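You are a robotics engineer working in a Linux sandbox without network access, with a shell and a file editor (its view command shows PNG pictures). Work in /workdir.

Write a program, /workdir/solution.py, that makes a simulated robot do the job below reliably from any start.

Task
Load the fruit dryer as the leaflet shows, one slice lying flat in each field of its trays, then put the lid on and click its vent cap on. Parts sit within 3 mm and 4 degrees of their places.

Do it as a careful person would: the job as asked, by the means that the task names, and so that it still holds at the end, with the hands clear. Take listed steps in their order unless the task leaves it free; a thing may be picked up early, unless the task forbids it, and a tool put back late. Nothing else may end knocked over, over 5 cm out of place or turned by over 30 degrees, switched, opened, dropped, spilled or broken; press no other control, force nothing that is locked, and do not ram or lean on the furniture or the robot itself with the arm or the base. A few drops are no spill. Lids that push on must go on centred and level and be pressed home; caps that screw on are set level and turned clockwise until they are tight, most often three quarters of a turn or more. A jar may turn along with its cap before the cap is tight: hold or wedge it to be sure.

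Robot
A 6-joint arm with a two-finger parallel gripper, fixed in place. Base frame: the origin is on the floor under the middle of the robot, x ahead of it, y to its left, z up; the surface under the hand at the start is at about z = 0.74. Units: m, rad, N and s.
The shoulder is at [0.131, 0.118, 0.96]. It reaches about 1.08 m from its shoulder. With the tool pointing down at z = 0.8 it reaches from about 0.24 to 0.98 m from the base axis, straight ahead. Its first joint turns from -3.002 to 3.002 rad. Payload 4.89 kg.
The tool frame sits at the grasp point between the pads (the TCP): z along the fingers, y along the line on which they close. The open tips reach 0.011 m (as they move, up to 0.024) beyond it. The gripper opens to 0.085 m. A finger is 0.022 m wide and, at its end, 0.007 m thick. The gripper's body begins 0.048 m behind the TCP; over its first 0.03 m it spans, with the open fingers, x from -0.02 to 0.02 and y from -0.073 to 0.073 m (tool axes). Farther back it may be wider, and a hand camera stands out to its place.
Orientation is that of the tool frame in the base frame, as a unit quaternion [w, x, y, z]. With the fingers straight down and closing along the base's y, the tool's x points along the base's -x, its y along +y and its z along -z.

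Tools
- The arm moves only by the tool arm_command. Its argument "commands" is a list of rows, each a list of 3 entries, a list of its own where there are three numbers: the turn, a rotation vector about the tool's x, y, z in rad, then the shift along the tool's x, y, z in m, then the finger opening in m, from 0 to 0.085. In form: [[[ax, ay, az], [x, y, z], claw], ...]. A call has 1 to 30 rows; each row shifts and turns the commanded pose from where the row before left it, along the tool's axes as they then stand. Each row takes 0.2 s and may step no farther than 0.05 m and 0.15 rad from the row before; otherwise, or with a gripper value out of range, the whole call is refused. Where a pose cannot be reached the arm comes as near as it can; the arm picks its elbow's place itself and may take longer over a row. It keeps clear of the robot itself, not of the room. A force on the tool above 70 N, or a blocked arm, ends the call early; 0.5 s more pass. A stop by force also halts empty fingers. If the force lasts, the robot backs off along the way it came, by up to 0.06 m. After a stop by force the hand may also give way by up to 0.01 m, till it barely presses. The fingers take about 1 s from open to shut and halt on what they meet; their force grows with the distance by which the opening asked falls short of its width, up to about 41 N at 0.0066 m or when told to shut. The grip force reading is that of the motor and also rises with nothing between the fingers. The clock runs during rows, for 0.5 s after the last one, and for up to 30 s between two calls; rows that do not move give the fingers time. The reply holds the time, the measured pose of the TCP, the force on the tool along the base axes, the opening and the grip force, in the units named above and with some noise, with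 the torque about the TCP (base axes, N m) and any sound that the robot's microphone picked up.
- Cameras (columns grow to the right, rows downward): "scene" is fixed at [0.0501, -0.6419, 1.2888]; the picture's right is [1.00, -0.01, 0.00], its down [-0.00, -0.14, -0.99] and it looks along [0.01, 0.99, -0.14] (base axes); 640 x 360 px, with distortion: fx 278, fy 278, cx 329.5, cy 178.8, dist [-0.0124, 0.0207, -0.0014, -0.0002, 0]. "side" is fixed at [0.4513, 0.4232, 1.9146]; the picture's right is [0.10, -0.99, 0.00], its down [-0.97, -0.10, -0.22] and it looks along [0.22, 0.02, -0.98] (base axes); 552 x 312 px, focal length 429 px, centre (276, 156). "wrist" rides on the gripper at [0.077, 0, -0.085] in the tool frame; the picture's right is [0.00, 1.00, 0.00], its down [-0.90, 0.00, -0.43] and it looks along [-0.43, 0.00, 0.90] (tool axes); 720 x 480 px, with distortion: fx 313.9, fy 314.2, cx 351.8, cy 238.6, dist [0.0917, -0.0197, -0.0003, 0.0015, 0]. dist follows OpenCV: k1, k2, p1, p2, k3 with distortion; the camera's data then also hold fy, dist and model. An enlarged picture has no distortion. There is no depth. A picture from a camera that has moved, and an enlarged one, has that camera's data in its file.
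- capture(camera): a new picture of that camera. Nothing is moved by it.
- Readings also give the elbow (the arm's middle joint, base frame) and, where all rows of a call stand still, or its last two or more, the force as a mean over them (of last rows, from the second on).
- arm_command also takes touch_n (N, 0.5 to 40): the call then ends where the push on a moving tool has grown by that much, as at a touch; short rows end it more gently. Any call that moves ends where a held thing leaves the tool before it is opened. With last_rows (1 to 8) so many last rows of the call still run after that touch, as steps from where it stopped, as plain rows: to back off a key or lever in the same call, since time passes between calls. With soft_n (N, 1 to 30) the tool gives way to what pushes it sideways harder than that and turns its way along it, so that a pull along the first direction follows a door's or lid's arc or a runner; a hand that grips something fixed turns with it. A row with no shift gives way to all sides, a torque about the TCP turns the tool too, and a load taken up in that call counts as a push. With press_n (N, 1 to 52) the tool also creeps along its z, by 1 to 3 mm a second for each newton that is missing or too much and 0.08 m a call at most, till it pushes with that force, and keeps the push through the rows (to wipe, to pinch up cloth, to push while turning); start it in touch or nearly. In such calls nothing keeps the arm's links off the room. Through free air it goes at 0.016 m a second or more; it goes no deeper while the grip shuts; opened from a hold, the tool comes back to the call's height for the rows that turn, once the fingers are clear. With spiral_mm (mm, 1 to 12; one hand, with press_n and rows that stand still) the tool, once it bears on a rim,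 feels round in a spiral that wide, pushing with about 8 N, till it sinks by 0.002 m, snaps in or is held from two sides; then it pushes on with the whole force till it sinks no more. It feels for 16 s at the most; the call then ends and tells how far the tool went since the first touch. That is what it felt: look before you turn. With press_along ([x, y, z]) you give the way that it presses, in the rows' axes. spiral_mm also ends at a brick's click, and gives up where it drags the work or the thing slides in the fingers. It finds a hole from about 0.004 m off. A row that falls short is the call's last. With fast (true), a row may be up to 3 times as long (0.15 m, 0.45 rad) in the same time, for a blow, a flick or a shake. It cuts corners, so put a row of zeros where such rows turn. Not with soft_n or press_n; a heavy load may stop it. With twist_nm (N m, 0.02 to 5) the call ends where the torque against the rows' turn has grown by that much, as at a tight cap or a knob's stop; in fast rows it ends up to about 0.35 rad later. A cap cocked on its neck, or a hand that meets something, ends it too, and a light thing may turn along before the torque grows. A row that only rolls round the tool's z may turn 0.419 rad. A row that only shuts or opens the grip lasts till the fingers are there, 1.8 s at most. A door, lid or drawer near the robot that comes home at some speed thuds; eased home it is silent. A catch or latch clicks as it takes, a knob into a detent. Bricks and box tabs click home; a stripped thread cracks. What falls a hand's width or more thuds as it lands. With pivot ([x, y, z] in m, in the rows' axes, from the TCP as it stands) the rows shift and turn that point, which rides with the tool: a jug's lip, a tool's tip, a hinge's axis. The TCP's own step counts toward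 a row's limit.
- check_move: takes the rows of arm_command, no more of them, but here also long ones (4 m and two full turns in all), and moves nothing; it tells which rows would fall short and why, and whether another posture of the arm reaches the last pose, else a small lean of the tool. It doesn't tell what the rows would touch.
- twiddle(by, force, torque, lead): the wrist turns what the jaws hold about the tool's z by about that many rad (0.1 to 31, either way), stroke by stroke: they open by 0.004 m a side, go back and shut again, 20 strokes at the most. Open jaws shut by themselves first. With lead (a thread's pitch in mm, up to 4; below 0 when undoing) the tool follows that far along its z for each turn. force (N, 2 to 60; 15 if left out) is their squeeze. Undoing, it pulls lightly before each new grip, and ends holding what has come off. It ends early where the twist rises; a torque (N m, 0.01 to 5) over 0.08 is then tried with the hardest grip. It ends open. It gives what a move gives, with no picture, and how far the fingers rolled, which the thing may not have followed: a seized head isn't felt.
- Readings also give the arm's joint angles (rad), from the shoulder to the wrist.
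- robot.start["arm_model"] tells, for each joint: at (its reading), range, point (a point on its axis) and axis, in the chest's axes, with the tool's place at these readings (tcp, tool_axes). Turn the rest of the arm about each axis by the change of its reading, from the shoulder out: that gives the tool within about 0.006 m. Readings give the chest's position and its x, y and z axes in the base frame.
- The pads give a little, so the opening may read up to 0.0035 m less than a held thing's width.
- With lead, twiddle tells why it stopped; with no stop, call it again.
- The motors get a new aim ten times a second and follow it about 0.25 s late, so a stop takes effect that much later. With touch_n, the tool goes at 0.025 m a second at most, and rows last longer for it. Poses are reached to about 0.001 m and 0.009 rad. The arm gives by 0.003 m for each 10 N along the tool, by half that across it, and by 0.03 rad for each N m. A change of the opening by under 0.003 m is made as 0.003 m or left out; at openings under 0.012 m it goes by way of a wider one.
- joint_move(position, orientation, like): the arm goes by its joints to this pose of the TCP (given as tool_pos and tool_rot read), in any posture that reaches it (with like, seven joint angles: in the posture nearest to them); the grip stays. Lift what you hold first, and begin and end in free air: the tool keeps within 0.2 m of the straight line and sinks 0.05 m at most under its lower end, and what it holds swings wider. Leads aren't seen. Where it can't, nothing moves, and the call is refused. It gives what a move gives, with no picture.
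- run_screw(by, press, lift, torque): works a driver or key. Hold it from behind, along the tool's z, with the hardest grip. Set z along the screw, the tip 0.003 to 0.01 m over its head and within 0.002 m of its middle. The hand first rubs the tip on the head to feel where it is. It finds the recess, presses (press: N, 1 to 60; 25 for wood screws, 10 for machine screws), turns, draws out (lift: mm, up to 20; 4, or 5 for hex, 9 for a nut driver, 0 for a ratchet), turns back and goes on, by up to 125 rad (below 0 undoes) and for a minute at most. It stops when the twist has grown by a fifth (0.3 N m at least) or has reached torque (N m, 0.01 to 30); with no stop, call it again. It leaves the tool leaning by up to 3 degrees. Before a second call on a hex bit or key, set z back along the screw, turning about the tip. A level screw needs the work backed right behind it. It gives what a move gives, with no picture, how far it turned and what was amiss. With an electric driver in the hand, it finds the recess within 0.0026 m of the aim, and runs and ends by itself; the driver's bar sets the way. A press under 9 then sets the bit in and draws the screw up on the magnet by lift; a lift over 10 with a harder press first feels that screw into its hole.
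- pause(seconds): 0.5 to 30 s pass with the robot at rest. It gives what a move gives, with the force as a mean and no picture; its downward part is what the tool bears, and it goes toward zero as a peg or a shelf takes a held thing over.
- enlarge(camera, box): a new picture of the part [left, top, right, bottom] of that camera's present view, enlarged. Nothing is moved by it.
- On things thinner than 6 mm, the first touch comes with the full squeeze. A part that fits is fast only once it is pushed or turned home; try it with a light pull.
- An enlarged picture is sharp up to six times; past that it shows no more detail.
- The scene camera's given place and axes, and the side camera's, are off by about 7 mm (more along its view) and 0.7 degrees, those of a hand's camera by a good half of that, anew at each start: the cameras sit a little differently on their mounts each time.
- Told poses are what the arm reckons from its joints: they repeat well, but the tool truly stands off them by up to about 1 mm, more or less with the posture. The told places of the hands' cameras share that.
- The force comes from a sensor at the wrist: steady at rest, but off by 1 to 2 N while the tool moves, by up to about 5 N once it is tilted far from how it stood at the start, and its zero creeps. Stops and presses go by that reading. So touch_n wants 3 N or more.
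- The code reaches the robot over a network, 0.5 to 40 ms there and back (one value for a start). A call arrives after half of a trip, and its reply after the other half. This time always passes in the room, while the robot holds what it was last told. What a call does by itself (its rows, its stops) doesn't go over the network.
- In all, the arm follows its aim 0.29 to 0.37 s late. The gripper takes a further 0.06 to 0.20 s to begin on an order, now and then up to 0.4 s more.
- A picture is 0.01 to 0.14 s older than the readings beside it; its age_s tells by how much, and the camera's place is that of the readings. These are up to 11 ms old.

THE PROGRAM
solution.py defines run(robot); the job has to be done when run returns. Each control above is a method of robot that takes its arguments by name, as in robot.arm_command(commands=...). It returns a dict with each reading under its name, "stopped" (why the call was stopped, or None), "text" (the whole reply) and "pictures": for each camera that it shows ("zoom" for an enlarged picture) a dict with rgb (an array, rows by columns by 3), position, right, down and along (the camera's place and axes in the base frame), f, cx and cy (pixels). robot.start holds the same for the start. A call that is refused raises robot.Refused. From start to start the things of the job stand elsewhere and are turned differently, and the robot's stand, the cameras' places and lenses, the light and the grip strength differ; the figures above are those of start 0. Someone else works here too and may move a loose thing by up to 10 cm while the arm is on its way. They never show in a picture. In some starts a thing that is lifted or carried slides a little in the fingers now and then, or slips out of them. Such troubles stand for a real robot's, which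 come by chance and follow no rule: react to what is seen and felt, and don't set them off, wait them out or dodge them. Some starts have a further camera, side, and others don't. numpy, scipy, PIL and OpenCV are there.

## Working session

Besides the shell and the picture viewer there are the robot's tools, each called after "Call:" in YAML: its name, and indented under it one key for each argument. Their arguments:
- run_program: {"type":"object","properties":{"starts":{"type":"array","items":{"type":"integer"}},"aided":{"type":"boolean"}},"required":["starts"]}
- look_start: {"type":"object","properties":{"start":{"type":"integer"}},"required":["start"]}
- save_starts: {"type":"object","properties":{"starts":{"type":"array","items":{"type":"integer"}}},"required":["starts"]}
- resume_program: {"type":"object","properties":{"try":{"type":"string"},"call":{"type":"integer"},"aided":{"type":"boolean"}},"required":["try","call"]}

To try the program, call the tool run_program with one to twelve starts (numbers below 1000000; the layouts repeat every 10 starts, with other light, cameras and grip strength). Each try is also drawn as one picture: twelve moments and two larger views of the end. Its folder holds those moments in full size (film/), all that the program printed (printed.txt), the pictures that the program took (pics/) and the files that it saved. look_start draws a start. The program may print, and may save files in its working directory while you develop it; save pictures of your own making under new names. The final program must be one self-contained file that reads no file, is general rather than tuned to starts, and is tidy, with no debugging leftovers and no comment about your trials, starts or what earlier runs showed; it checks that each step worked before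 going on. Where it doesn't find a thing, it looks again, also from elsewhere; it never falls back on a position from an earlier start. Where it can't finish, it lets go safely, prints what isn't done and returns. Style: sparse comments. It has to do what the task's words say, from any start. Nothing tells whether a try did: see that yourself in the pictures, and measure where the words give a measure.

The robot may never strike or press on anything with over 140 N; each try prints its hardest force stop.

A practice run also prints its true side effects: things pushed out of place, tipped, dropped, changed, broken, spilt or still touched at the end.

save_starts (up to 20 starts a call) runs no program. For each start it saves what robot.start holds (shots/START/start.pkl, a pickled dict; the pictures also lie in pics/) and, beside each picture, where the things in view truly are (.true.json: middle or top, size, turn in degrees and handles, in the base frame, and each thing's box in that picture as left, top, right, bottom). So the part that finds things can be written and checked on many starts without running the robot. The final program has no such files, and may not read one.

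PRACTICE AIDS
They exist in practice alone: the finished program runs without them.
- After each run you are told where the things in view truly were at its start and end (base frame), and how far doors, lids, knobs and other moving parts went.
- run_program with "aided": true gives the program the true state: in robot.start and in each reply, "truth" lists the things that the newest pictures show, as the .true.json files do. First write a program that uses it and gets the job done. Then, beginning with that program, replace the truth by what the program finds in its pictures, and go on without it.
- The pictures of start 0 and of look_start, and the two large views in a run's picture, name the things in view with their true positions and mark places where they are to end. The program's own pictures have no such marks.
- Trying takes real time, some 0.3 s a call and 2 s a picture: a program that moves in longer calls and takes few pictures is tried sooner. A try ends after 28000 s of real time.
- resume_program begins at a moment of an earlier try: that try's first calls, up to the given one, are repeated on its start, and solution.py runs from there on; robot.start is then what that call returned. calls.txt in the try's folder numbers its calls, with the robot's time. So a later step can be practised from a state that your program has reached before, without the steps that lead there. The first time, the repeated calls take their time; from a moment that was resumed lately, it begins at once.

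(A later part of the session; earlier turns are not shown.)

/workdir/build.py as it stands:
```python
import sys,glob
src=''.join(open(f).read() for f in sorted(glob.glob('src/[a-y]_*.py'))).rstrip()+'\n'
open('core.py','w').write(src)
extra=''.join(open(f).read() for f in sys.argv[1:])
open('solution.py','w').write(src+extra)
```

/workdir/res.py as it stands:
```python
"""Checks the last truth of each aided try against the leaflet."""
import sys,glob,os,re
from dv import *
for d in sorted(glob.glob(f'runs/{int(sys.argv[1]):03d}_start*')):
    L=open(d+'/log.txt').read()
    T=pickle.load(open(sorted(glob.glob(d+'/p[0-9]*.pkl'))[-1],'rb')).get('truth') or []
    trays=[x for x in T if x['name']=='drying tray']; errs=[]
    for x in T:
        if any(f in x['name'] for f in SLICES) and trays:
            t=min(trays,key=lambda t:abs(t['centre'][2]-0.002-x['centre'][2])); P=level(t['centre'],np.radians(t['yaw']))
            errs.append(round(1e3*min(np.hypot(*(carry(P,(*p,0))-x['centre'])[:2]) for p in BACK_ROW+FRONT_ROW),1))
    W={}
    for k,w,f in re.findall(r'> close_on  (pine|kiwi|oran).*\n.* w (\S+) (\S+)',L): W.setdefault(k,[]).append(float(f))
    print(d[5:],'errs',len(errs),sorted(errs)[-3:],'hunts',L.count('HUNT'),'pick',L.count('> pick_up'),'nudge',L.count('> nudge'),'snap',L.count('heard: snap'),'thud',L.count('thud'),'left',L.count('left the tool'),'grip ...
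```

```bash
cd /workdir && python res.py 42 | sed 's/np.float64//g; s/ grip.*//'; python build.py && cp solution.py keep_clean.py && awk 'length>120' solution.py; python -m pyflakes solution.py 2>&1 | head; grep -n -E "open\(|pickle|truth|import |print\(" solution.py; grep -n "#" solution.py | grep -v -- "-----"; sed -n 1,30p solution.py; python - <<'E'
import ast,re
s=open('solution.py').read(); t=ast.parse(s)
names=[n.name for n in ast.walk(t) if isinstance(n,(ast.FunctionDef,ast.ClassDef))]+[x.id for n in t.body if isinstance(n,ast.Assign) for g in n.targets for x in ast.walk(g) if isinstance(x,ast.Name)]
print('unused',[n for n in set(names) if len(re.findall(r'\b'+n+r'\b',s))<2])
E
```

```text
042_start0 errs 12 [(1.6), (1.9), (2.2)] hunts 4 pick 1 nudge 4 snap 1 thud 0 left 0
042_start1 errs 12 [(1.5), (1.5), (1.5)] hunts 14 pick 6 nudge 1 snap 1 thud 1 left 2
042_start2 errs 12 [(1.5), (1.7), (1.8)] hunts 16 pick 4 nudge 9 snap 1 thud 0 left 2
042_start3 errs 12 [(1.4), (1.4), (2.2)] hunts 11 pick 5 nudge 2 snap 1 thud 0 left 2
042_start4 errs 12 [(1.4), (1.5), (1.7)] hunts 6 pick 3 nudge 1 snap 1 thud 0 left 0
042_start5 errs 12 [(1.2), (1.3), (1.3)] hunts 12 pick 4 nudge 5 snap 1 thud 1 left 4
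042_start7 errs 12 [(1.2), (1.6), (1.7)] hunts 10 pick 2 nudge 9 snap 1 thud 0 left 1
042_start8 errs 12 [(1.3), (1.5), (1.5)] hunts 3 pick 0 nudge 3 snap 1 thud 0 left 2
python3.13: No module named pyflakes
6:from collections import Counter, namedtuple
7:from copy import copy
8:from itertools import groupby, product
10:import cv2
11:import numpy as np
12:from scipy.ndimage import gaussian_filter1d
13:from scipy.spatial.transform import Rotation
1798:            print(f'Looking again: {mishap}')
1805:        print('Not done: ' + ', '.join(STEPS[job.done:]))
1807:        print('The dryer is loaded and closed; its cap', 'clicked.' if job.arm.heard_snap else 'is at its full depth.')
229:# An edge's cue is how the Lab colour changes across it, outward; ANY takes any change.
292:# The cap with its side in deep shade, an orange slice from below, and pineapple in a soft picture.
300:# The least and the greatest hue, and the least richness, of a tint.
303:# How far a pose may be from its guess: x, y, z, then turns about them.
720:# outline: edges to scan for; edges: to fit; support: the share of them that has to be found;
721:# floor and contact: the heights that the finger tips stay above and that the pads aim at;
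722:# thickness: between the pads; play: the gap a side.
732:# The first opening to try on a slice, counted from its thickness, and the force that is enough to hold it.
734:# The support needed where a thing lies in the fingers.
796:            # Only its neck tells the lid from the rim of a tray.
1296:            # The fruit bruises easily, so the grip only grows tighter where light ones have failed.
1329:            # The finger tips have felt the height that the slice lies at, which places it along the line of sight.
1759:        # Far out, the hand leans with its camera on top, clear of the table.
"""Loads the fruit dryer as its leaflet shows, by the hand camera and by touch.

A part's frame lies in the middle of its underside, x along its long side.
The dryer's y points away from its knob. Poses are 4 x 4 matrices.
"""
from collections import Counter, namedtuple
from copy import copy
from itertools import groupby, product

import cv2
import numpy as np
from scipy.ndimage import gaussian_filter1d
from scipy.spatial.transform import Rotation

HALF_LENGTH, HALF_WIDTH = 0.118, 0.082
BASE_HEIGHT, TRAY_PITCH, LIP = 0.058, 0.028, 0.005
FLOOR, RIB_TOP, SPINE_TOP = 0.009, 0.014, 0.026
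RIB_AT, SLAT_PITCH, SPINE_WIDTH, WALL_WIDTH = 0.037, 0.00925, 0.005, 0.007
FRAME_TOP, GLASS_TOP, NECK_TOP, NECK_RADIUS, NECK_BORE = 0.016, 0.018, 0.036, 0.014, 0.011
CAP_RADIUS, CAP_HEIGHT = 0.019, 0.020
BOARD_HEIGHT, SLICE_HEIGHT = 0.012, 0.010
SLICE_RADIUS = {'pineapple': 0.029, 'orange': 0.028, 'kiwi': 0.023}

BACK_ROW = [(x, 0.039) for x in (-0.074, 0.0, 0.074)]
FRONT_ROW = [(x, -0.039) for x in (-0.074, 0.0, 0.074)]
LEAFLET = [
    dict.fromkeys(BACK_ROW + FRONT_ROW, 'pineapple'),
    {**dict.fromkeys(BACK_ROW, 'orange'), **dict.fromkeys(FRONT_ROW, 'kiwi')},
]

unused []
```

Call:
run_program:
  starts: [700140,811251,922362,133473,244584,355695,466706,577817,688928,799039,900146,111253]

```text
start 700140: the program ran to its end; ended at 865 s after 473 calls; force stops 0; side effects: none; picture: runs/043_start700140/film.png
truly, at the start (base frame, m): fruit dryer base middle [0.765, 0.45, 0.771], turned -95.0 degrees; drying tray middle [0.564, 0.706, 0.756], turned -89.0 degrees; pineapple ring middle [0.793, 0.259, 0.757], turned -91.0 degrees; pineapple ring middle [0.708, 0.176, 0.757], turned -24.0 degrees; pineapple ring middle [0.54, 0.093, 0.757], turned 43.0 degrees; pineapple ring middle [0.792, 0.091, 0.757], turned 110.0 degrees; pineapple ring middle [0.625, 0.26, 0.757], turned 177.0 degrees; pineapple ring middle [0.54, 0.177, 0.757], turned -116.0 degrees; drying tray middle [0.764, 0.715, 0.756], turned -89.0 degrees; orange slice middle [0.708, 0.092, 0.757], turned -91.0 degrees; orange slice middle [0.541, 0.261, 0.757], turned -24.0 degrees; orange slice middle [0.792, 0.175, 0.757], turned 43.0 degrees; kiwi slice middle [0.709, 0.26, 0.757], turned 110.0 degrees; kiwi slice middle [0.624, 0.092, 0.757], turned 177.0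 degrees; kiwi slice middle [0.624, 0.176, 0.757], turned -116.0 degrees; dryer lid middle [0.568, 0.44, 0.758], turned -90.0 degrees
truly, at the end (base frame, m): fruit dryer base middle [0.765, 0.45, 0.771], turned -95.0 degrees; drying tray middle [0.769, 0.45, 0.814], turned -95.0 degrees; pineapple ring middle [0.801, 0.374, 0.812], turned -96.0 degrees; pineapple ring middle [0.73, 0.453, 0.812], turned -28.0 degrees; pineapple ring middle [0.816, 0.52, 0.812], turned 44.0 degrees; pineapple ring middle [0.723, 0.38, 0.812], turned -167.0 degrees; pineapple ring middle [0.807, 0.446, 0.812], turned 172.0 degrees; pineapple ring middle [0.738, 0.527, 0.812], turned -121.0 degrees; drying tray middle [0.769, 0.45, 0.842], turned -95.0 degrees; orange slice middle [0.808, 0.447, 0.84], turned -85.0 degrees; orange slice middle [0.815, 0.52, 0.84], turned -19.0 degrees; orange slice middle [0.801, 0.373, 0.84], turned 50.0 degrees; kiwi slice middle [0.723, 0.38, 0.84], turned 116.0 degrees; kiwi slice middle [0.736, 0.527, 0.84], turned -176.0 degrees; kiwi slice middle [0.73, 0.454, 0.84], turned -109.0 degrees; dryer lid middle [0.769, 0.45, 0.872], turned -95.0 degrees
Looking again: the pineapple is not where it was
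Looking again: the tray does not lie in the fingers as it should
Looking again: the cap does not lie in the fingers as it should
The dryer is loaded and closed; its cap clicked.

start 811251: the program ran to its end; ended at 680 s after 366 calls; force stops 0; side effects: none; picture: runs/043_start811251/film.png
truly, at the start (base frame, m): fruit dryer base middle [0.769, 0.439, 0.771], turned -89.0 degrees; drying tray middle [0.554, 0.72, 0.756], turned -89.0 degrees; pineapple ring middle [0.762, 0.258, 0.757], turned -89.0 degrees; pineapple ring middle [0.68, 0.171, 0.757], turned -22.0 degrees; pineapple ring middle [0.515, 0.083, 0.757], turned 45.0 degrees; pineapple ring middle [0.767, 0.09, 0.757], turned 112.0 degrees; pineapple ring middle [0.594, 0.253, 0.757], turned 179.0 degrees; pineapple ring middle [0.512, 0.167, 0.757], turned -114.0 degrees; drying tray middle [0.775, 0.705, 0.756], turned -99.0 degrees; orange slice middle [0.683, 0.088, 0.757], turned -89.0 degrees; orange slice middle [0.51, 0.251, 0.757], turned -22.0 degrees; orange slice middle [0.764, 0.174, 0.757], turned 45.0 degrees; kiwi slice middle [0.678, 0.255, 0.757], turned 112.0 degrees; kiwi slice middle [0.599, 0.085, 0.757], turned 179.0 degrees; kiwi slice middle [0.596, 0.169, 0.757], turned -114.0 degrees; dryer lid middle [0.568, 0.44, 0.758], turned -90.0 degrees
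truly, at the end (base frame, m): fruit dryer base middle [0.769, 0.439, 0.771], turned -89.0 degrees; drying tray middle [0.774, 0.44, 0.814], turned -89.0 degrees; pineapple ring middle [0.737, 0.365, 0.812], turned -103.0 degrees; pineapple ring middle [0.735, 0.439, 0.812], turned -22.0 degrees; pineapple ring middle [0.811, 0.515, 0.812], turned 45.0 degrees; pineapple ring middle [0.815, 0.367, 0.812], turned 113.0 degrees; pineapple ring middle [0.813, 0.44, 0.812], turned 180.0 degrees; pineapple ring middle [0.733, 0.513, 0.812], turned -114.0 degrees; drying tray middle [0.774, 0.44, 0.842], turned -88.0 degrees; orange slice middle [0.814, 0.44, 0.84], turned -89.0 degrees; orange slice middle [0.812, 0.515, 0.84], turned -22.0 degrees; orange slice middle [0.815, 0.367, 0.84], turned 45.0 degrees; kiwi slice middle [0.737, 0.365, 0.84], turned 107.0 degrees; kiwi slice middle [0.734, 0.513, 0.84], turned 179.0 degrees; kiwi slice middle [0.736, 0.439, 0.84], turned -114.0 degrees; dryer lid middle [0.774, 0.44, 0.872], turned -89.0 degrees
Looking again: the kiwi is not where it was
The dryer is loaded and closed; its cap clicked.

start 922362: the program ran to its end; ended at 684 s after 365 calls; force stops 0; side effects: none; picture: runs/043_start922362/film.png
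truly, at the start (base frame, m): fruit dryer base middle [0.765, 0.456, 0.771], turned -89.0 degrees; drying tray middle [0.565, 0.708, 0.756], turned -95.0 degrees; pineapple ring middle [0.797, 0.253, 0.757], turned -87.0 degrees; pineapple ring middle [0.718, 0.164, 0.757], turned -20.0 degrees; pineapple ring middle [0.556, 0.071, 0.757], turned 47.0 degrees; pineapple ring middle [0.807, 0.086, 0.757], turned 114.0 degrees; pineapple ring middle [0.629, 0.243, 0.757], turned -179.0 degrees; pineapple ring middle [0.55, 0.154, 0.757], turned -112.0 degrees; drying tray middle [0.782, 0.719, 0.756], turned -87.0 degrees; orange slice middle [0.723, 0.081, 0.757], turned -87.0 degrees; orange slice middle [0.545, 0.238, 0.757], turned -20.0 degrees; orange slice middle [0.802, 0.169, 0.757], turned 47.0 degrees; kiwi slice middle [0.713, 0.248, 0.757], turned 114.0 degrees; kiwi slice middle [0.639, 0.076, 0.757], turned -179.0 degrees; kiwi slice middle [0.634, 0.159, 0.757], turned -112.0 degrees; dryer lid middle [0.568, 0.44, 0.758], turned -90.0 degrees
truly, at the end (base frame, m): fruit dryer base middle [0.765, 0.456, 0.771], turned -89.0 degrees; drying tray middle [0.77, 0.457, 0.814], turned -89.0 degrees; pineapple ring middle [0.811, 0.384, 0.812], turned -87.0 degrees; pineapple ring middle [0.73, 0.456, 0.812], turned -20.0 degrees; pineapple ring middle [0.808, 0.532, 0.812], turned 48.0 degrees; pineapple ring middle [0.732, 0.382, 0.812], turned 115.0 degrees; pineapple ring middle [0.809, 0.459, 0.812], turned -179.0 degrees; pineapple ring middle [0.728, 0.529, 0.812], turned -112.0 degrees; drying tray middle [0.77, 0.457, 0.842], turned -88.0 degrees; orange slice middle [0.809, 0.458, 0.84], turned -86.0 degrees; orange slice middle [0.807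, 0.533, 0.84], turned -19.0 degrees; orange slice middle [0.812, 0.385, 0.84], turned 48.0 degrees; kiwi slice middle [0.733, 0.383, 0.84], turned 110.0 degrees; kiwi slice middle [0.728, 0.53, 0.84], turned -179.0 degrees; kiwi slice middle [0.731, 0.456, 0.84], turned -111.0 degrees; dryer lid middle [0.769, 0.456, 0.872], turned -88.0 degrees
Looking again: the kiwi is not where it was
The dryer is loaded and closed; its cap clicked.

start 133473: the program ran to its end; ended at 731 s after 390 calls; force stops 0; side effects: none; picture: runs/043_start133473/film.png
truly, at the start (base frame, m): fruit dryer base middle [0.76, 0.44, 0.771], turned -90.0 degrees; drying tray middle [0.584, 0.721, 0.756], turned -91.0 degrees; pineapple ring middle [0.76, 0.258, 0.757], turned -90.0 degrees; pineapple ring middle [0.676, 0.174, 0.757], turned -23.0 degrees; pineapple ring middle [0.508, 0.091, 0.757], turned 44.0 degrees; pineapple ring middle [0.76, 0.09, 0.757], turned 111.0 degrees; pineapple ring middle [0.592, 0.258, 0.757], turned 178.0 degrees; pineapple ring middle [0.508, 0.175, 0.757], turned -115.0 degrees; drying tray middle [0.778, 0.713, 0.756], turned -84.0 degrees; orange slice middle [0.676, 0.09, 0.757], turned -90.0 degrees; orange slice middle [0.508, 0.259, 0.757], turned -23.0 degrees; orange slice middle [0.76, 0.174, 0.757], turned 44.0 degrees; kiwi slice middle [0.676, 0.258, 0.757], turned 111.0 degrees; kiwi slice middle [0.592, 0.09, 0.757], turned 178.0 degrees; kiwi slice middle [0.592, 0.174, 0.757], turned -115.0 degrees; dryer lid middle [0.57, 0.441, 0.758], turned -89.0 degrees
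truly, at the end (base frame, m): fruit dryer base middle [0.76, 0.44, 0.771], turned -90.0 degrees; drying tray middle [0.765, 0.44, 0.814], turned -90.0 degrees; pineapple ring middle [0.726, 0.366, 0.812], turned -104.0 degrees; pineapple ring middle [0.727, 0.44, 0.812], turned -23.0 degrees; pineapple ring middle [0.805, 0.514, 0.812], turned 44.0 degrees; pineapple ring middle [0.805, 0.366, 0.812], turned 111.0 degrees; pineapple ring middle [0.804, 0.44, 0.812], turned 178.0 degrees; pineapple ring middle [0.726, 0.514, 0.812], turned -115.0 degrees; drying tray middle [0.765, 0.44, 0.842], turned -90.0 degrees; orange slice middle [0.805, 0.44, 0.84], turned -94.0 degrees; orange slice middle [0.804, 0.514, 0.84], turned -23.0 degrees; orange slice middle [0.805, 0.366, 0.84], turned 40.0 degrees; kiwi slice middle [0.727, 0.365, 0.84], turned 136.0 degrees; kiwi slice middle [0.726, 0.514, 0.84], turned 178.0 degrees; kiwi slice middle [0.726, 0.44, 0.84], turned -119.0 degrees; dryer lid middle [0.764, 0.44, 0.872], turned -90.0 degrees
Looking again: the orange is not where it was
The dryer is loaded and closed; its cap clicked.

start 244584: the program ran to its end; ended at 679 s after 369 calls; force stops 0; side effects: none; picture: runs/043_start244584/film.png
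truly, at the start (base frame, m): fruit dryer base middle [0.767, 0.432, 0.771], turned -86.0 degrees; drying tray middle [0.565, 0.716, 0.756], turned -90.0 degrees; pineapple ring middle [0.798, 0.245, 0.757], turned -90.0 degrees; pineapple ring middle [0.714, 0.161, 0.757], turned -23.0 degrees; pineapple ring middle [0.545, 0.079, 0.757], turned 44.0 degrees; pineapple ring middle [0.797, 0.077, 0.757], turned 111.0 degrees; pineapple ring middle [0.63, 0.246, 0.757], turned 178.0 degrees; pineapple ring middle [0.546, 0.163, 0.757], turned -115.0 degrees; drying tray middle [0.768, 0.692, 0.756], turned -92.0 degrees; orange slice middle [0.713, 0.077, 0.757], turned -90.0 degrees; orange slice middle [0.546, 0.247, 0.757], turned -23.0 degrees; orange slice middle [0.798, 0.161, 0.757], turned 44.0 degrees; kiwi slice middle [0.714, 0.245, 0.757], turned 111.0 degrees; kiwi slice middle [0.629, 0.078, 0.757], turned 178.0 degrees; kiwi slice middle [0.63, 0.162, 0.757], turned -115.0 degrees; dryer lid middle [0.568, 0.445, 0.758], turned -91.0 degrees
truly, at the end (base frame, m): fruit dryer base middle [0.767, 0.432, 0.771], turned -86.0 degrees; drying tray middle [0.771, 0.432, 0.814], turned -86.0 degrees; pineapple ring middle [0.737, 0.355, 0.812], turned -89.0 degrees; pineapple ring middle [0.732, 0.429, 0.812], turned -24.0 degrees; pineapple ring middle [0.804, 0.508, 0.812], turned 43.0 degrees; pineapple ring middle [0.816, 0.361, 0.812], turned 111.0 degrees; pineapple ring middle [0.81, 0.434, 0.812], turned 178.0 degrees; pineapple ring middle [0.728, 0.503, 0.812], turned -117.0 degrees; drying tray middle [0.771, 0.432, 0.842], turned -86.0 degrees; orange slice middle [0.809, 0.436, 0.84], turned -91.0 degrees; orange slice middle [0.805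, 0.509, 0.84], turned -23.0 degrees; orange slice middle [0.816, 0.361, 0.84], turned 43.0 degrees; kiwi slice middle [0.738, 0.355, 0.84], turned 24.0 degrees; kiwi slice middle [0.726, 0.503, 0.84], turned 177.0 degrees; kiwi slice middle [0.732, 0.429, 0.84], turned -116.0 degrees; dryer lid middle [0.771, 0.432, 0.872], turned -86.0 degrees
The dryer is loaded and closed; its cap clicked.

start 355695: the program ran to its end; ended at 617 s after 338 calls; force stops 0; side effects: none; picture: runs/043_start355695/film.png
truly, at the start (base frame, m): fruit dryer base middle [0.768, 0.424, 0.771], turned -89.0 degrees; drying tray middle [0.571, 0.699, 0.756], turned -91.0 degrees; pineapple ring middle [0.791, 0.242, 0.757], turned -90.0 degrees; pineapple ring middle [0.707, 0.157, 0.757], turned -23.0 degrees; pineapple ring middle [0.539, 0.073, 0.757], turned 44.0 degrees; pineapple ring middle [0.791, 0.074, 0.757], turned 111.0 degrees; pineapple ring middle [0.623, 0.241, 0.757], turned 178.0 degrees; pineapple ring middle [0.539, 0.157, 0.757], turned -115.0 degrees; drying tray middle [0.769, 0.707, 0.756], turned -92.0 degrees; orange slice middle [0.707, 0.073, 0.757], turned -90.0 degrees; orange slice middle [0.539, 0.241, 0.757], turned -23.0 degrees; orange slice middle [0.791, 0.158, 0.757], turned 44.0 degrees; kiwi slice middle [0.707, 0.241, 0.757], turned 111.0 degrees; kiwi slice middle [0.623, 0.073, 0.757], turned 178.0 degrees; kiwi slice middle [0.623, 0.157, 0.757], turned -115.0 degrees; dryer lid middle [0.574, 0.436, 0.758], turned -86.0 degrees
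truly, at the end (base frame, m): fruit dryer base middle [0.768, 0.424, 0.771], turned -89.0 degrees; drying tray middle [0.773, 0.424, 0.814], turned -89.0 degrees; pineapple ring middle [0.813, 0.351, 0.812], turned -104.0 degrees; pineapple ring middle [0.734, 0.424, 0.812], turned -23.0 degrees; pineapple ring middle [0.811, 0.5, 0.812], turned 44.0 degrees; pineapple ring middle [0.736, 0.35, 0.812], turned 111.0 degrees; pineapple ring middle [0.812, 0.426, 0.812], turned 179.0 degrees; pineapple ring middle [0.733, 0.498, 0.812], turned -115.0 degrees; drying tray middle [0.773, 0.424, 0.842], turned -89.0 degrees; orange slice middle [0.812, 0.425, 0.84], turned -90.0 degrees; orange slice middle [0.81, 0.499, 0.84], turned -23.0 degrees; orange slice middle [0.813, 0.351, 0.84], turned 44.0 degrees; kiwi slice middle [0.735, 0.35, 0.84], turned -148.0 degrees; kiwi slice middle [0.734, 0.498, 0.84], turned 178.0 degrees; kiwi slice middle [0.735, 0.423, 0.84], turned -115.0 degrees; dryer lid middle [0.773, 0.424, 0.872], turned -89.0 degrees
The dryer is loaded and closed; its cap clicked.

start 466706: the program ran to its end; ended at 1099 s after 590 calls; force stops 0; side effects: none; picture: runs/043_start466706/film.png
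truly, at the start (base frame, m): fruit dryer base middle [0.775, 0.456, 0.771], turned -89.0 degrees; drying tray middle [0.566, 0.722, 0.756], turned -89.0 degrees; pineapple ring middle [0.815, 0.261, 0.757], turned -91.0 degrees; pineapple ring middle [0.731, 0.178, 0.757], turned -24.0 degrees; pineapple ring middle [0.562, 0.095, 0.757], turned 43.0 degrees; pineapple ring middle [0.814, 0.093, 0.757], turned 110.0 degrees; pineapple ring middle [0.647, 0.263, 0.757], turned 177.0 degrees; pineapple ring middle [0.563, 0.179, 0.757], turned -116.0 degrees; drying tray middle [0.774, 0.714, 0.756], turned -89.0 degrees; orange slice middle [0.73, 0.094, 0.757], turned -91.0 degrees; orange slice middle [0.563, 0.263, 0.757], turned -24.0 degrees; orange slice middle [0.815, 0.177, 0.757], turned 43.0 degrees; kiwi slice middle [0.731, 0.262, 0.757], turned 110.0 degrees; kiwi slice middle [0.646, 0.095, 0.757], turned 177.0 degrees; kiwi slice middle [0.647, 0.179, 0.757], turned -116.0 degrees; dryer lid middle [0.579, 0.448, 0.758], turned -93.0 degrees
truly, at the end (base frame, m): fruit dryer base middle [0.782, 0.457, 0.771], turned -92.0 degrees; drying tray middle [0.787, 0.457, 0.814], turned -92.0 degrees; pineapple ring middle [0.823, 0.382, 0.812], turned -95.0 degrees; pineapple ring middle [0.748, 0.458, 0.812], turned -27.0 degrees; pineapple ring middle [0.828, 0.528, 0.812], turned 40.0 degrees; pineapple ring middle [0.746, 0.384, 0.812], turned 107.0 degrees; pineapple ring middle [0.825, 0.455, 0.812], turned 175.0 degrees; pineapple ring middle [0.75, 0.532, 0.812], turned -119.0 degrees; drying tray middle [0.787, 0.456, 0.842], turned -92.0 degrees; orange slice middle [0.826, 0.454, 0.84], turned -94.0 degrees; orange slice middle [0.829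, 0.528, 0.84], turned -27.0 degrees; orange slice middle [0.822, 0.38, 0.84], turned 40.0 degrees; kiwi slice middle [0.745, 0.384, 0.84], turned 107.0 degrees; kiwi slice middle [0.75, 0.531, 0.84], turned 174.0 degrees; kiwi slice middle [0.749, 0.458, 0.84], turned -120.0 degrees; dryer lid middle [0.788, 0.456, 0.872], turned -92.0 degrees
Looking again: the cap does not lie in the fingers as it should
Looking again: a move was cut short: stopped in row 19: the arm was blocked (forearm on something outside); the commanded pose is now the measured one
Looking again: a move was cut short: out of reach
Looking again: the fingers met something above the cap
Looking again: the cap is out of reach
Looking again: the cap is out of reach
Looking again: the cap is out of reach
Looking again: the cap is out of reach
Looking again: the cap is out of reach
Looking again: the cap is out of reach
Looking again: the cap is out of reach
Looking again: the cap is out of reach
Looking again: the cap is out of reach
Looking again: the cap is out of reach
Looking again: the cap is out of reach
Looking again: the cap is out of reach
Looking again: the cap is out of reach
Looking again: the cap is out of reach
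Looking again: the cap is out of reach
Looking again: the cap is out of reach
Looking again: the cap is out of reach
Looking again: the cap is out of reach
Looking again: the cap is out of reach
Looking again: the cap is out of reach
Looking again: the cap is out of reach
Not done: put the cap on, click the cap home

start 577817: the program ran to its end; ended at 660 s after 361 calls; force stops 0; side effects: none; picture: runs/043_start577817/film.png
truly, at the start (base frame, m): fruit dryer base middle [0.763, 0.455, 0.771], turned -92.0 degrees; drying tray middle [0.558, 0.717, 0.756], turned -93.0 degrees; pineapple ring middle [0.762, 0.255, 0.757], turned -87.0 degrees; pineapple ring middle [0.683, 0.167, 0.757], turned -20.0 degrees; pineapple ring middle [0.52, 0.073, 0.757], turned 47.0 degrees; pineapple ring middle [0.772, 0.088, 0.757], turned 114.0 degrees; pineapple ring middle [0.594, 0.246, 0.757], turned -179.0 degrees; pineapple ring middle [0.515, 0.157, 0.757], turned -112.0 degrees; drying tray middle [0.775, 0.72, 0.756], turned -89.0 degrees; orange slice middle [0.688, 0.083, 0.757], turned -87.0 degrees; orange slice middle [0.511, 0.241, 0.757], turned -20.0 degrees; orange slice middle [0.767, 0.172, 0.757], turned 47.0 degrees; kiwi slice middle [0.678, 0.251, 0.757], turned 114.0 degrees; kiwi slice middle [0.604, 0.078, 0.757], turned -179.0 degrees; kiwi slice middle [0.599, 0.162, 0.757], turned -112.0 degrees; dryer lid middle [0.566, 0.454, 0.758], turned -91.0 degrees
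truly, at the end (base frame, m): fruit dryer base middle [0.763, 0.455, 0.771], turned -92.0 degrees; drying tray middle [0.767, 0.454, 0.814], turned -92.0 degrees; pineapple ring middle [0.804, 0.379, 0.812], turned -91.0 degrees; pineapple ring middle [0.729, 0.455, 0.812], turned -24.0 degrees; pineapple ring middle [0.81, 0.526, 0.812], turned 48.0 degrees; pineapple ring middle [0.726, 0.382, 0.812], turned 111.0 degrees; pineapple ring middle [0.807, 0.453, 0.812], turned 177.0 degrees; pineapple ring middle [0.732, 0.53, 0.812], turned -117.0 degrees; drying tray middle [0.767, 0.455, 0.842], turned -92.0 degrees; orange slice middle [0.807, 0.453, 0.84], turned -91.0 degrees; orange slice middle [0.808, 0.527, 0.84], turned -24.0 degrees; orange slice middle [0.804, 0.38, 0.84], turned 44.0 degrees; kiwi slice middle [0.726, 0.382, 0.84], turned 110.0 degrees; kiwi slice middle [0.731, 0.529, 0.84], turned 177.0 degrees; kiwi slice middle [0.728, 0.455, 0.84], turned -116.0 degrees; dryer lid middle [0.767, 0.455, 0.872], turned -92.0 degrees
Looking again: the pineapple is not where it was
The dryer is loaded and closed; its cap clicked.

start 688928: the program ran to its end; ended at 681 s after 360 calls; force stops 0; side effects: none; picture: runs/043_start688928/film.png
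truly, at the start (base frame, m): fruit dryer base middle [0.761, 0.429, 0.771], turned -89.0 degrees; drying tray middle [0.577, 0.713, 0.756], turned -89.0 degrees; pineapple ring middle [0.761, 0.25, 0.757], turned -87.0 degrees; pineapple ring middle [0.681, 0.162, 0.757], turned -20.0 degrees; pineapple ring middle [0.517, 0.071, 0.757], turned 47.0 degrees; pineapple ring middle [0.769, 0.082, 0.757], turned 114.0 degrees; pineapple ring middle [0.593, 0.242, 0.757], turned -179.0 degrees; pineapple ring middle [0.513, 0.155, 0.757], turned -112.0 degrees; drying tray middle [0.777, 0.7, 0.756], turned -83.0 degrees; orange slice middle [0.685, 0.078, 0.757], turned -87.0 degrees; orange slice middle [0.51, 0.239, 0.757], turned -20.0 degrees; orange slice middle [0.765, 0.166, 0.757], turned 47.0 degrees; kiwi slice middle [0.677, 0.246, 0.757], turned 114.0 degrees; kiwi slice middle [0.601, 0.074, 0.757], turned -179.0 degrees; kiwi slice middle [0.597, 0.158, 0.757], turned -112.0 degrees; dryer lid middle [0.56, 0.449, 0.758], turned -89.0 degrees
truly, at the end (base frame, m): fruit dryer base middle [0.761, 0.429, 0.771], turned -89.0 degrees; drying tray middle [0.766, 0.429, 0.814], turned -89.0 degrees; pineapple ring middle [0.729, 0.355, 0.812], turned -102.0 degrees; pineapple ring middle [0.728, 0.43, 0.812], turned -21.0 degrees; pineapple ring middle [0.804, 0.505, 0.812], turned 47.0 degrees; pineapple ring middle [0.807, 0.356, 0.812], turned 114.0 degrees; pineapple ring middle [0.805, 0.431, 0.812], turned 179.0 degrees; pineapple ring middle [0.725, 0.504, 0.812], turned -113.0 degrees; drying tray middle [0.766, 0.43, 0.842], turned -89.0 degrees; orange slice middle [0.807, 0.432, 0.84], turned -88.0 degrees; orange slice middle [0.805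, 0.507, 0.84], turned -21.0 degrees; orange slice middle [0.809, 0.358, 0.84], turned 46.0 degrees; kiwi slice middle [0.728, 0.354, 0.84], turned 127.0 degrees; kiwi slice middle [0.725, 0.504, 0.84], turned -179.0 degrees; kiwi slice middle [0.728, 0.43, 0.84], turned -112.0 degrees; dryer lid middle [0.767, 0.43, 0.872], turned -89.0 degrees
The dryer is loaded and closed; its cap clicked.

start 799039: the program ran to its end; ended at 738 s after 390 calls; force stops 0; side effects: none; picture: runs/043_start799039/film.png
truly, at the start (base frame, m): fruit dryer base middle [0.763, 0.455, 0.771], turned -90.0 degrees; drying tray middle [0.555, 0.718, 0.756], turned -92.0 degrees; pineapple ring middle [0.777, 0.241, 0.757], turned -93.0 degrees; pineapple ring middle [0.689, 0.161, 0.757], turned -26.0 degrees; pineapple ring middle [0.517, 0.086, 0.757], turned 41.0 degrees; pineapple ring middle [0.768, 0.073, 0.757], turned 108.0 degrees; pineapple ring middle [0.609, 0.249, 0.757], turned 175.0 degrees; pineapple ring middle [0.521, 0.17, 0.757], turned -118.0 degrees; drying tray middle [0.767, 0.71, 0.756], turned -90.0 degrees; orange slice middle [0.684, 0.077, 0.757], turned -93.0 degrees; orange slice middle [0.525, 0.254, 0.757], turned -26.0 degrees; orange slice middle [0.773, 0.157, 0.757], turned 41.0 degrees; kiwi slice middle [0.693, 0.245, 0.757], turned 108.0 degrees; kiwi slice middle [0.6, 0.081, 0.757], turned 175.0 degrees; kiwi slice middle [0.605, 0.165, 0.757], turned -118.0 degrees; dryer lid middle [0.565, 0.439, 0.758], turned -97.0 degrees
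truly, at the end (base frame, m): fruit dryer base middle [0.763, 0.455, 0.771], turned -90.0 degrees; drying tray middle [0.768, 0.455, 0.814], turned -90.0 degrees; pineapple ring middle [0.729, 0.381, 0.812], turned -93.0 degrees; pineapple ring middle [0.729, 0.455, 0.812], turned -27.0 degrees; pineapple ring middle [0.808, 0.528, 0.812], turned 41.0 degrees; pineapple ring middle [0.808, 0.381, 0.812], turned 108.0 degrees; pineapple ring middle [0.808, 0.455, 0.812], turned 176.0 degrees; pineapple ring middle [0.729, 0.528, 0.812], turned -119.0 degrees; drying tray middle [0.768, 0.455, 0.842], turned -90.0 degrees; orange slice middle [0.808, 0.455, 0.84], turned -97.0 degrees; orange slice middle [0.808, 0.529, 0.84], turned -30.0 degrees; orange slice middle [0.808, 0.382, 0.84], turned 37.0 degrees; kiwi slice middle [0.73, 0.381, 0.84], turned 104.0 degrees; kiwi slice middle [0.73, 0.529, 0.84], turned 170.0 degrees; kiwi slice middle [0.73, 0.454, 0.84], turned -123.0 degrees; dryer lid middle [0.768, 0.455, 0.872], turned -90.0 degrees
Looking again: the kiwi is not where it was
The dryer is loaded and closed; its cap clicked.

start 900146: the program ran to its end; ended at 652 s after 349 calls; force stops 0; side effects: none; picture: runs/043_start900146/film.png
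truly, at the start (base frame, m): fruit dryer base middle [0.775, 0.456, 0.771], turned -89.0 degrees; drying tray middle [0.566, 0.722, 0.756], turned -89.0 degrees; pineapple ring middle [0.815, 0.261, 0.757], turned -91.0 degrees; pineapple ring middle [0.731, 0.178, 0.757], turned -24.0 degrees; pineapple ring middle [0.562, 0.095, 0.757], turned 43.0 degrees; pineapple ring middle [0.814, 0.093, 0.757], turned 110.0 degrees; pineapple ring middle [0.647, 0.263, 0.757], turned 177.0 degrees; pineapple ring middle [0.563, 0.179, 0.757], turned -116.0 degrees; drying tray middle [0.774, 0.714, 0.756], turned -89.0 degrees; orange slice middle [0.73, 0.094, 0.757], turned -91.0 degrees; orange slice middle [0.563, 0.263, 0.757], turned -24.0 degrees; orange slice middle [0.815, 0.177, 0.757], turned 43.0 degrees; kiwi slice middle [0.731, 0.262, 0.757], turned 110.0 degrees; kiwi slice middle [0.646, 0.095, 0.757], turned 177.0 degrees; kiwi slice middle [0.647, 0.179, 0.757], turned -116.0 degrees; dryer lid middle [0.579, 0.448, 0.758], turned -93.0 degrees
truly, at the end (base frame, m): fruit dryer base middle [0.775, 0.456, 0.771], turned -89.0 degrees; drying tray middle [0.78, 0.456, 0.814], turned -89.0 degrees; pineapple ring middle [0.821, 0.383, 0.812], turned -91.0 degrees; pineapple ring middle [0.742, 0.456, 0.812], turned -24.0 degrees; pineapple ring middle [0.817, 0.531, 0.812], turned 43.0 degrees; pineapple ring middle [0.742, 0.381, 0.812], turned 111.0 degrees; pineapple ring middle [0.819, 0.458, 0.812], turned 178.0 degrees; pineapple ring middle [0.74, 0.53, 0.812], turned -116.0 degrees; drying tray middle [0.78, 0.456, 0.842], turned -89.0 degrees; orange slice middle [0.819, 0.457, 0.84], turned -91.0 degrees; orange slice middle [0.817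, 0.531, 0.84], turned -24.0 degrees; orange slice middle [0.821, 0.384, 0.84], turned 43.0 degrees; kiwi slice middle [0.742, 0.381, 0.84], turned 110.0 degrees; kiwi slice middle [0.74, 0.53, 0.84], turned 178.0 degrees; kiwi slice middle [0.742, 0.456, 0.84], turned -116.0 degrees; dryer lid middle [0.78, 0.456, 0.872], turned -89.0 degrees
The dryer is loaded and closed; its cap clicked.

start 111253: the program ran to its end; ended at 632 s after 344 calls; force stops 0; side effects: none; picture: runs/043_start111253/film.png
truly, at the start (base frame, m): fruit dryer base middle [0.761, 0.44, 0.771], turned -90.0 degrees; drying tray middle [0.585, 0.72, 0.756], turned -91.0 degrees; pineapple ring middle [0.761, 0.258, 0.757], turned -90.0 degrees; pineapple ring middle [0.676, 0.174, 0.757], turned -23.0 degrees; pineapple ring middle [0.508, 0.09, 0.757], turned 44.0 degrees; pineapple ring middle [0.76, 0.09, 0.757], turned 111.0 degrees; pineapple ring middle [0.593, 0.258, 0.757], turned 178.0 degrees; pineapple ring middle [0.508, 0.174, 0.757], turned -115.0 degrees; drying tray middle [0.778, 0.713, 0.756], turned -84.0 degrees; orange slice middle [0.676, 0.09, 0.757], turned -90.0 degrees; orange slice middle [0.509, 0.258, 0.757], turned -23.0 degrees; orange slice middle [0.76, 0.174, 0.757], turned 44.0 degrees; kiwi slice middle [0.677, 0.258, 0.757], turned 111.0 degrees; kiwi slice middle [0.592, 0.09, 0.757], turned 178.0 degrees; kiwi slice middle [0.592, 0.174, 0.757], turned -115.0 degrees; dryer lid middle [0.57, 0.441, 0.758], turned -89.0 degrees
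truly, at the end (base frame, m): fruit dryer base middle [0.761, 0.44, 0.771], turned -90.0 degrees; drying tray middle [0.765, 0.44, 0.814], turned -90.0 degrees; pineapple ring middle [0.726, 0.366, 0.812], turned -104.0 degrees; pineapple ring middle [0.726, 0.439, 0.812], turned -23.0 degrees; pineapple ring middle [0.804, 0.514, 0.812], turned 44.0 degrees; pineapple ring middle [0.804, 0.366, 0.812], turned 111.0 degrees; pineapple ring middle [0.804, 0.441, 0.812], turned 178.0 degrees; pineapple ring middle [0.725, 0.513, 0.812], turned -115.0 degrees; drying tray middle [0.765, 0.439, 0.842], turned -90.0 degrees; orange slice middle [0.803, 0.44, 0.84], turned -90.0 degrees; orange slice middle [0.804, 0.515, 0.84], turned -23.0 degrees; orange slice middle [0.804, 0.366, 0.84], turned 44.0 degrees; kiwi slice middle [0.726, 0.365, 0.84], turned 125.0 degrees; kiwi slice middle [0.725, 0.513, 0.84], turned 178.0 degrees; kiwi slice middle [0.726, 0.439, 0.84], turned -115.0 degrees; dryer lid middle [0.765, 0.439, 0.872], turned -90.0 degrees
The dryer is loaded and closed; its cap clicked.
```

```bash
cd /workdir && ls runs/043_start466706 runs/043_start466706/film; ls runs/043_start466706/pics | tail -8; ls runs/043_start466706/pics | wc -l; sed -n '335,420p' runs/043_start466706/calls.txt | cut -c1-220
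```

```text
runs/043_start466706:
calls.txt
film
film.png
pics
printed.txt
solution.py

runs/043_start466706/film:
00_0s.png
01_41s.png
02_87s.png
03_129s.png
04_183s.png
05_268s.png
06_334s.png
07_468s.png
08_645s.png
09_801s.png
10_947s.png
11_1099s.png
635_wrist.json
635_wrist.png
637_wrist.json
637_wrist.png
639_wrist.json
639_wrist.png
641_wrist.json
641_wrist.png
370
335 624.0 s capture
336 626.5 s arm_command
337 626.5 s capture
338 629.4 s arm_command
339 629.4 s capture
340 632.4 s arm_command
341 632.4 s capture
342 640.6 s arm_command
343 640.6 s capture
344 642.8 s arm_command
345 642.8 s capture
346 644.9 s arm_command
347 645.0 s capture
348 647.1 s arm_command
349 647.1 s capture
350 658.9 s arm_command
351 660.0 s arm_command
352 661.7 s arm_command
353 663.2 s arm_command
354 666.5 s arm_command
355 666.5 s capture
356 668.6 s arm_command
357 668.7 s capture
358 670.8 s arm_command
359 670.8 s capture
360 673.0 s arm_command
361 673.0 s capture
362 684.6 s arm_command
363 685.7 s arm_command
364 687.6 s arm_command
365 689.1 s arm_command
366 692.4 s arm_command
367 692.4 s capture
368 694.5 s arm_command
369 694.5 s capture
370 696.7 s arm_command
371 696.7 s capture
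372 698.8 s arm_command
373 698.9 s capture
374 711.8 s arm_command
375 713.7 s arm_command
376 714.8 s arm_command
377 716.9 s arm_command
378 718.4 s arm_command
379 721.7 s arm_command
380 721.7 s capture
381 724.2 s arm_command
382 724.2 s capture
383 726.2 s arm_command
384 726.2 s capture
385 728.1 s arm_command
386 728.1 s capture
387 736.2 s arm_command
388 737.1 s arm_command
389 739.7 s arm_command
390 739.7 s capture
391 742.2 s arm_command
392 742.2 s capture
393 744.2 s arm_command
394 744.2 s capture
395 746.1 s arm_command
396 746.1 s capture
397 753.7 s arm_command
398 754.6 s arm_command
399 757.7 s arm_command
400 757.7 s capture
401 760.4 s arm_command
402 760.4 s capture
403 762.6 s arm_command
404 762.6 s capture
405 764.8 s arm_command
406 764.8 s capture
407 774.2 s arm_command
408 775.1 s arm_command
409 777.8 s arm_command
410 777.9 s capture
411 780.8 s arm_command
412 780.8 s capture
413 783.5 s arm_command
414 783.6 s capture
415 786.3 s arm_command
416 786.3 s capture
417 793.5 s arm_command
418 794.4 s arm_command
419 796.7 s arm_command
420 796.7 s capture
```

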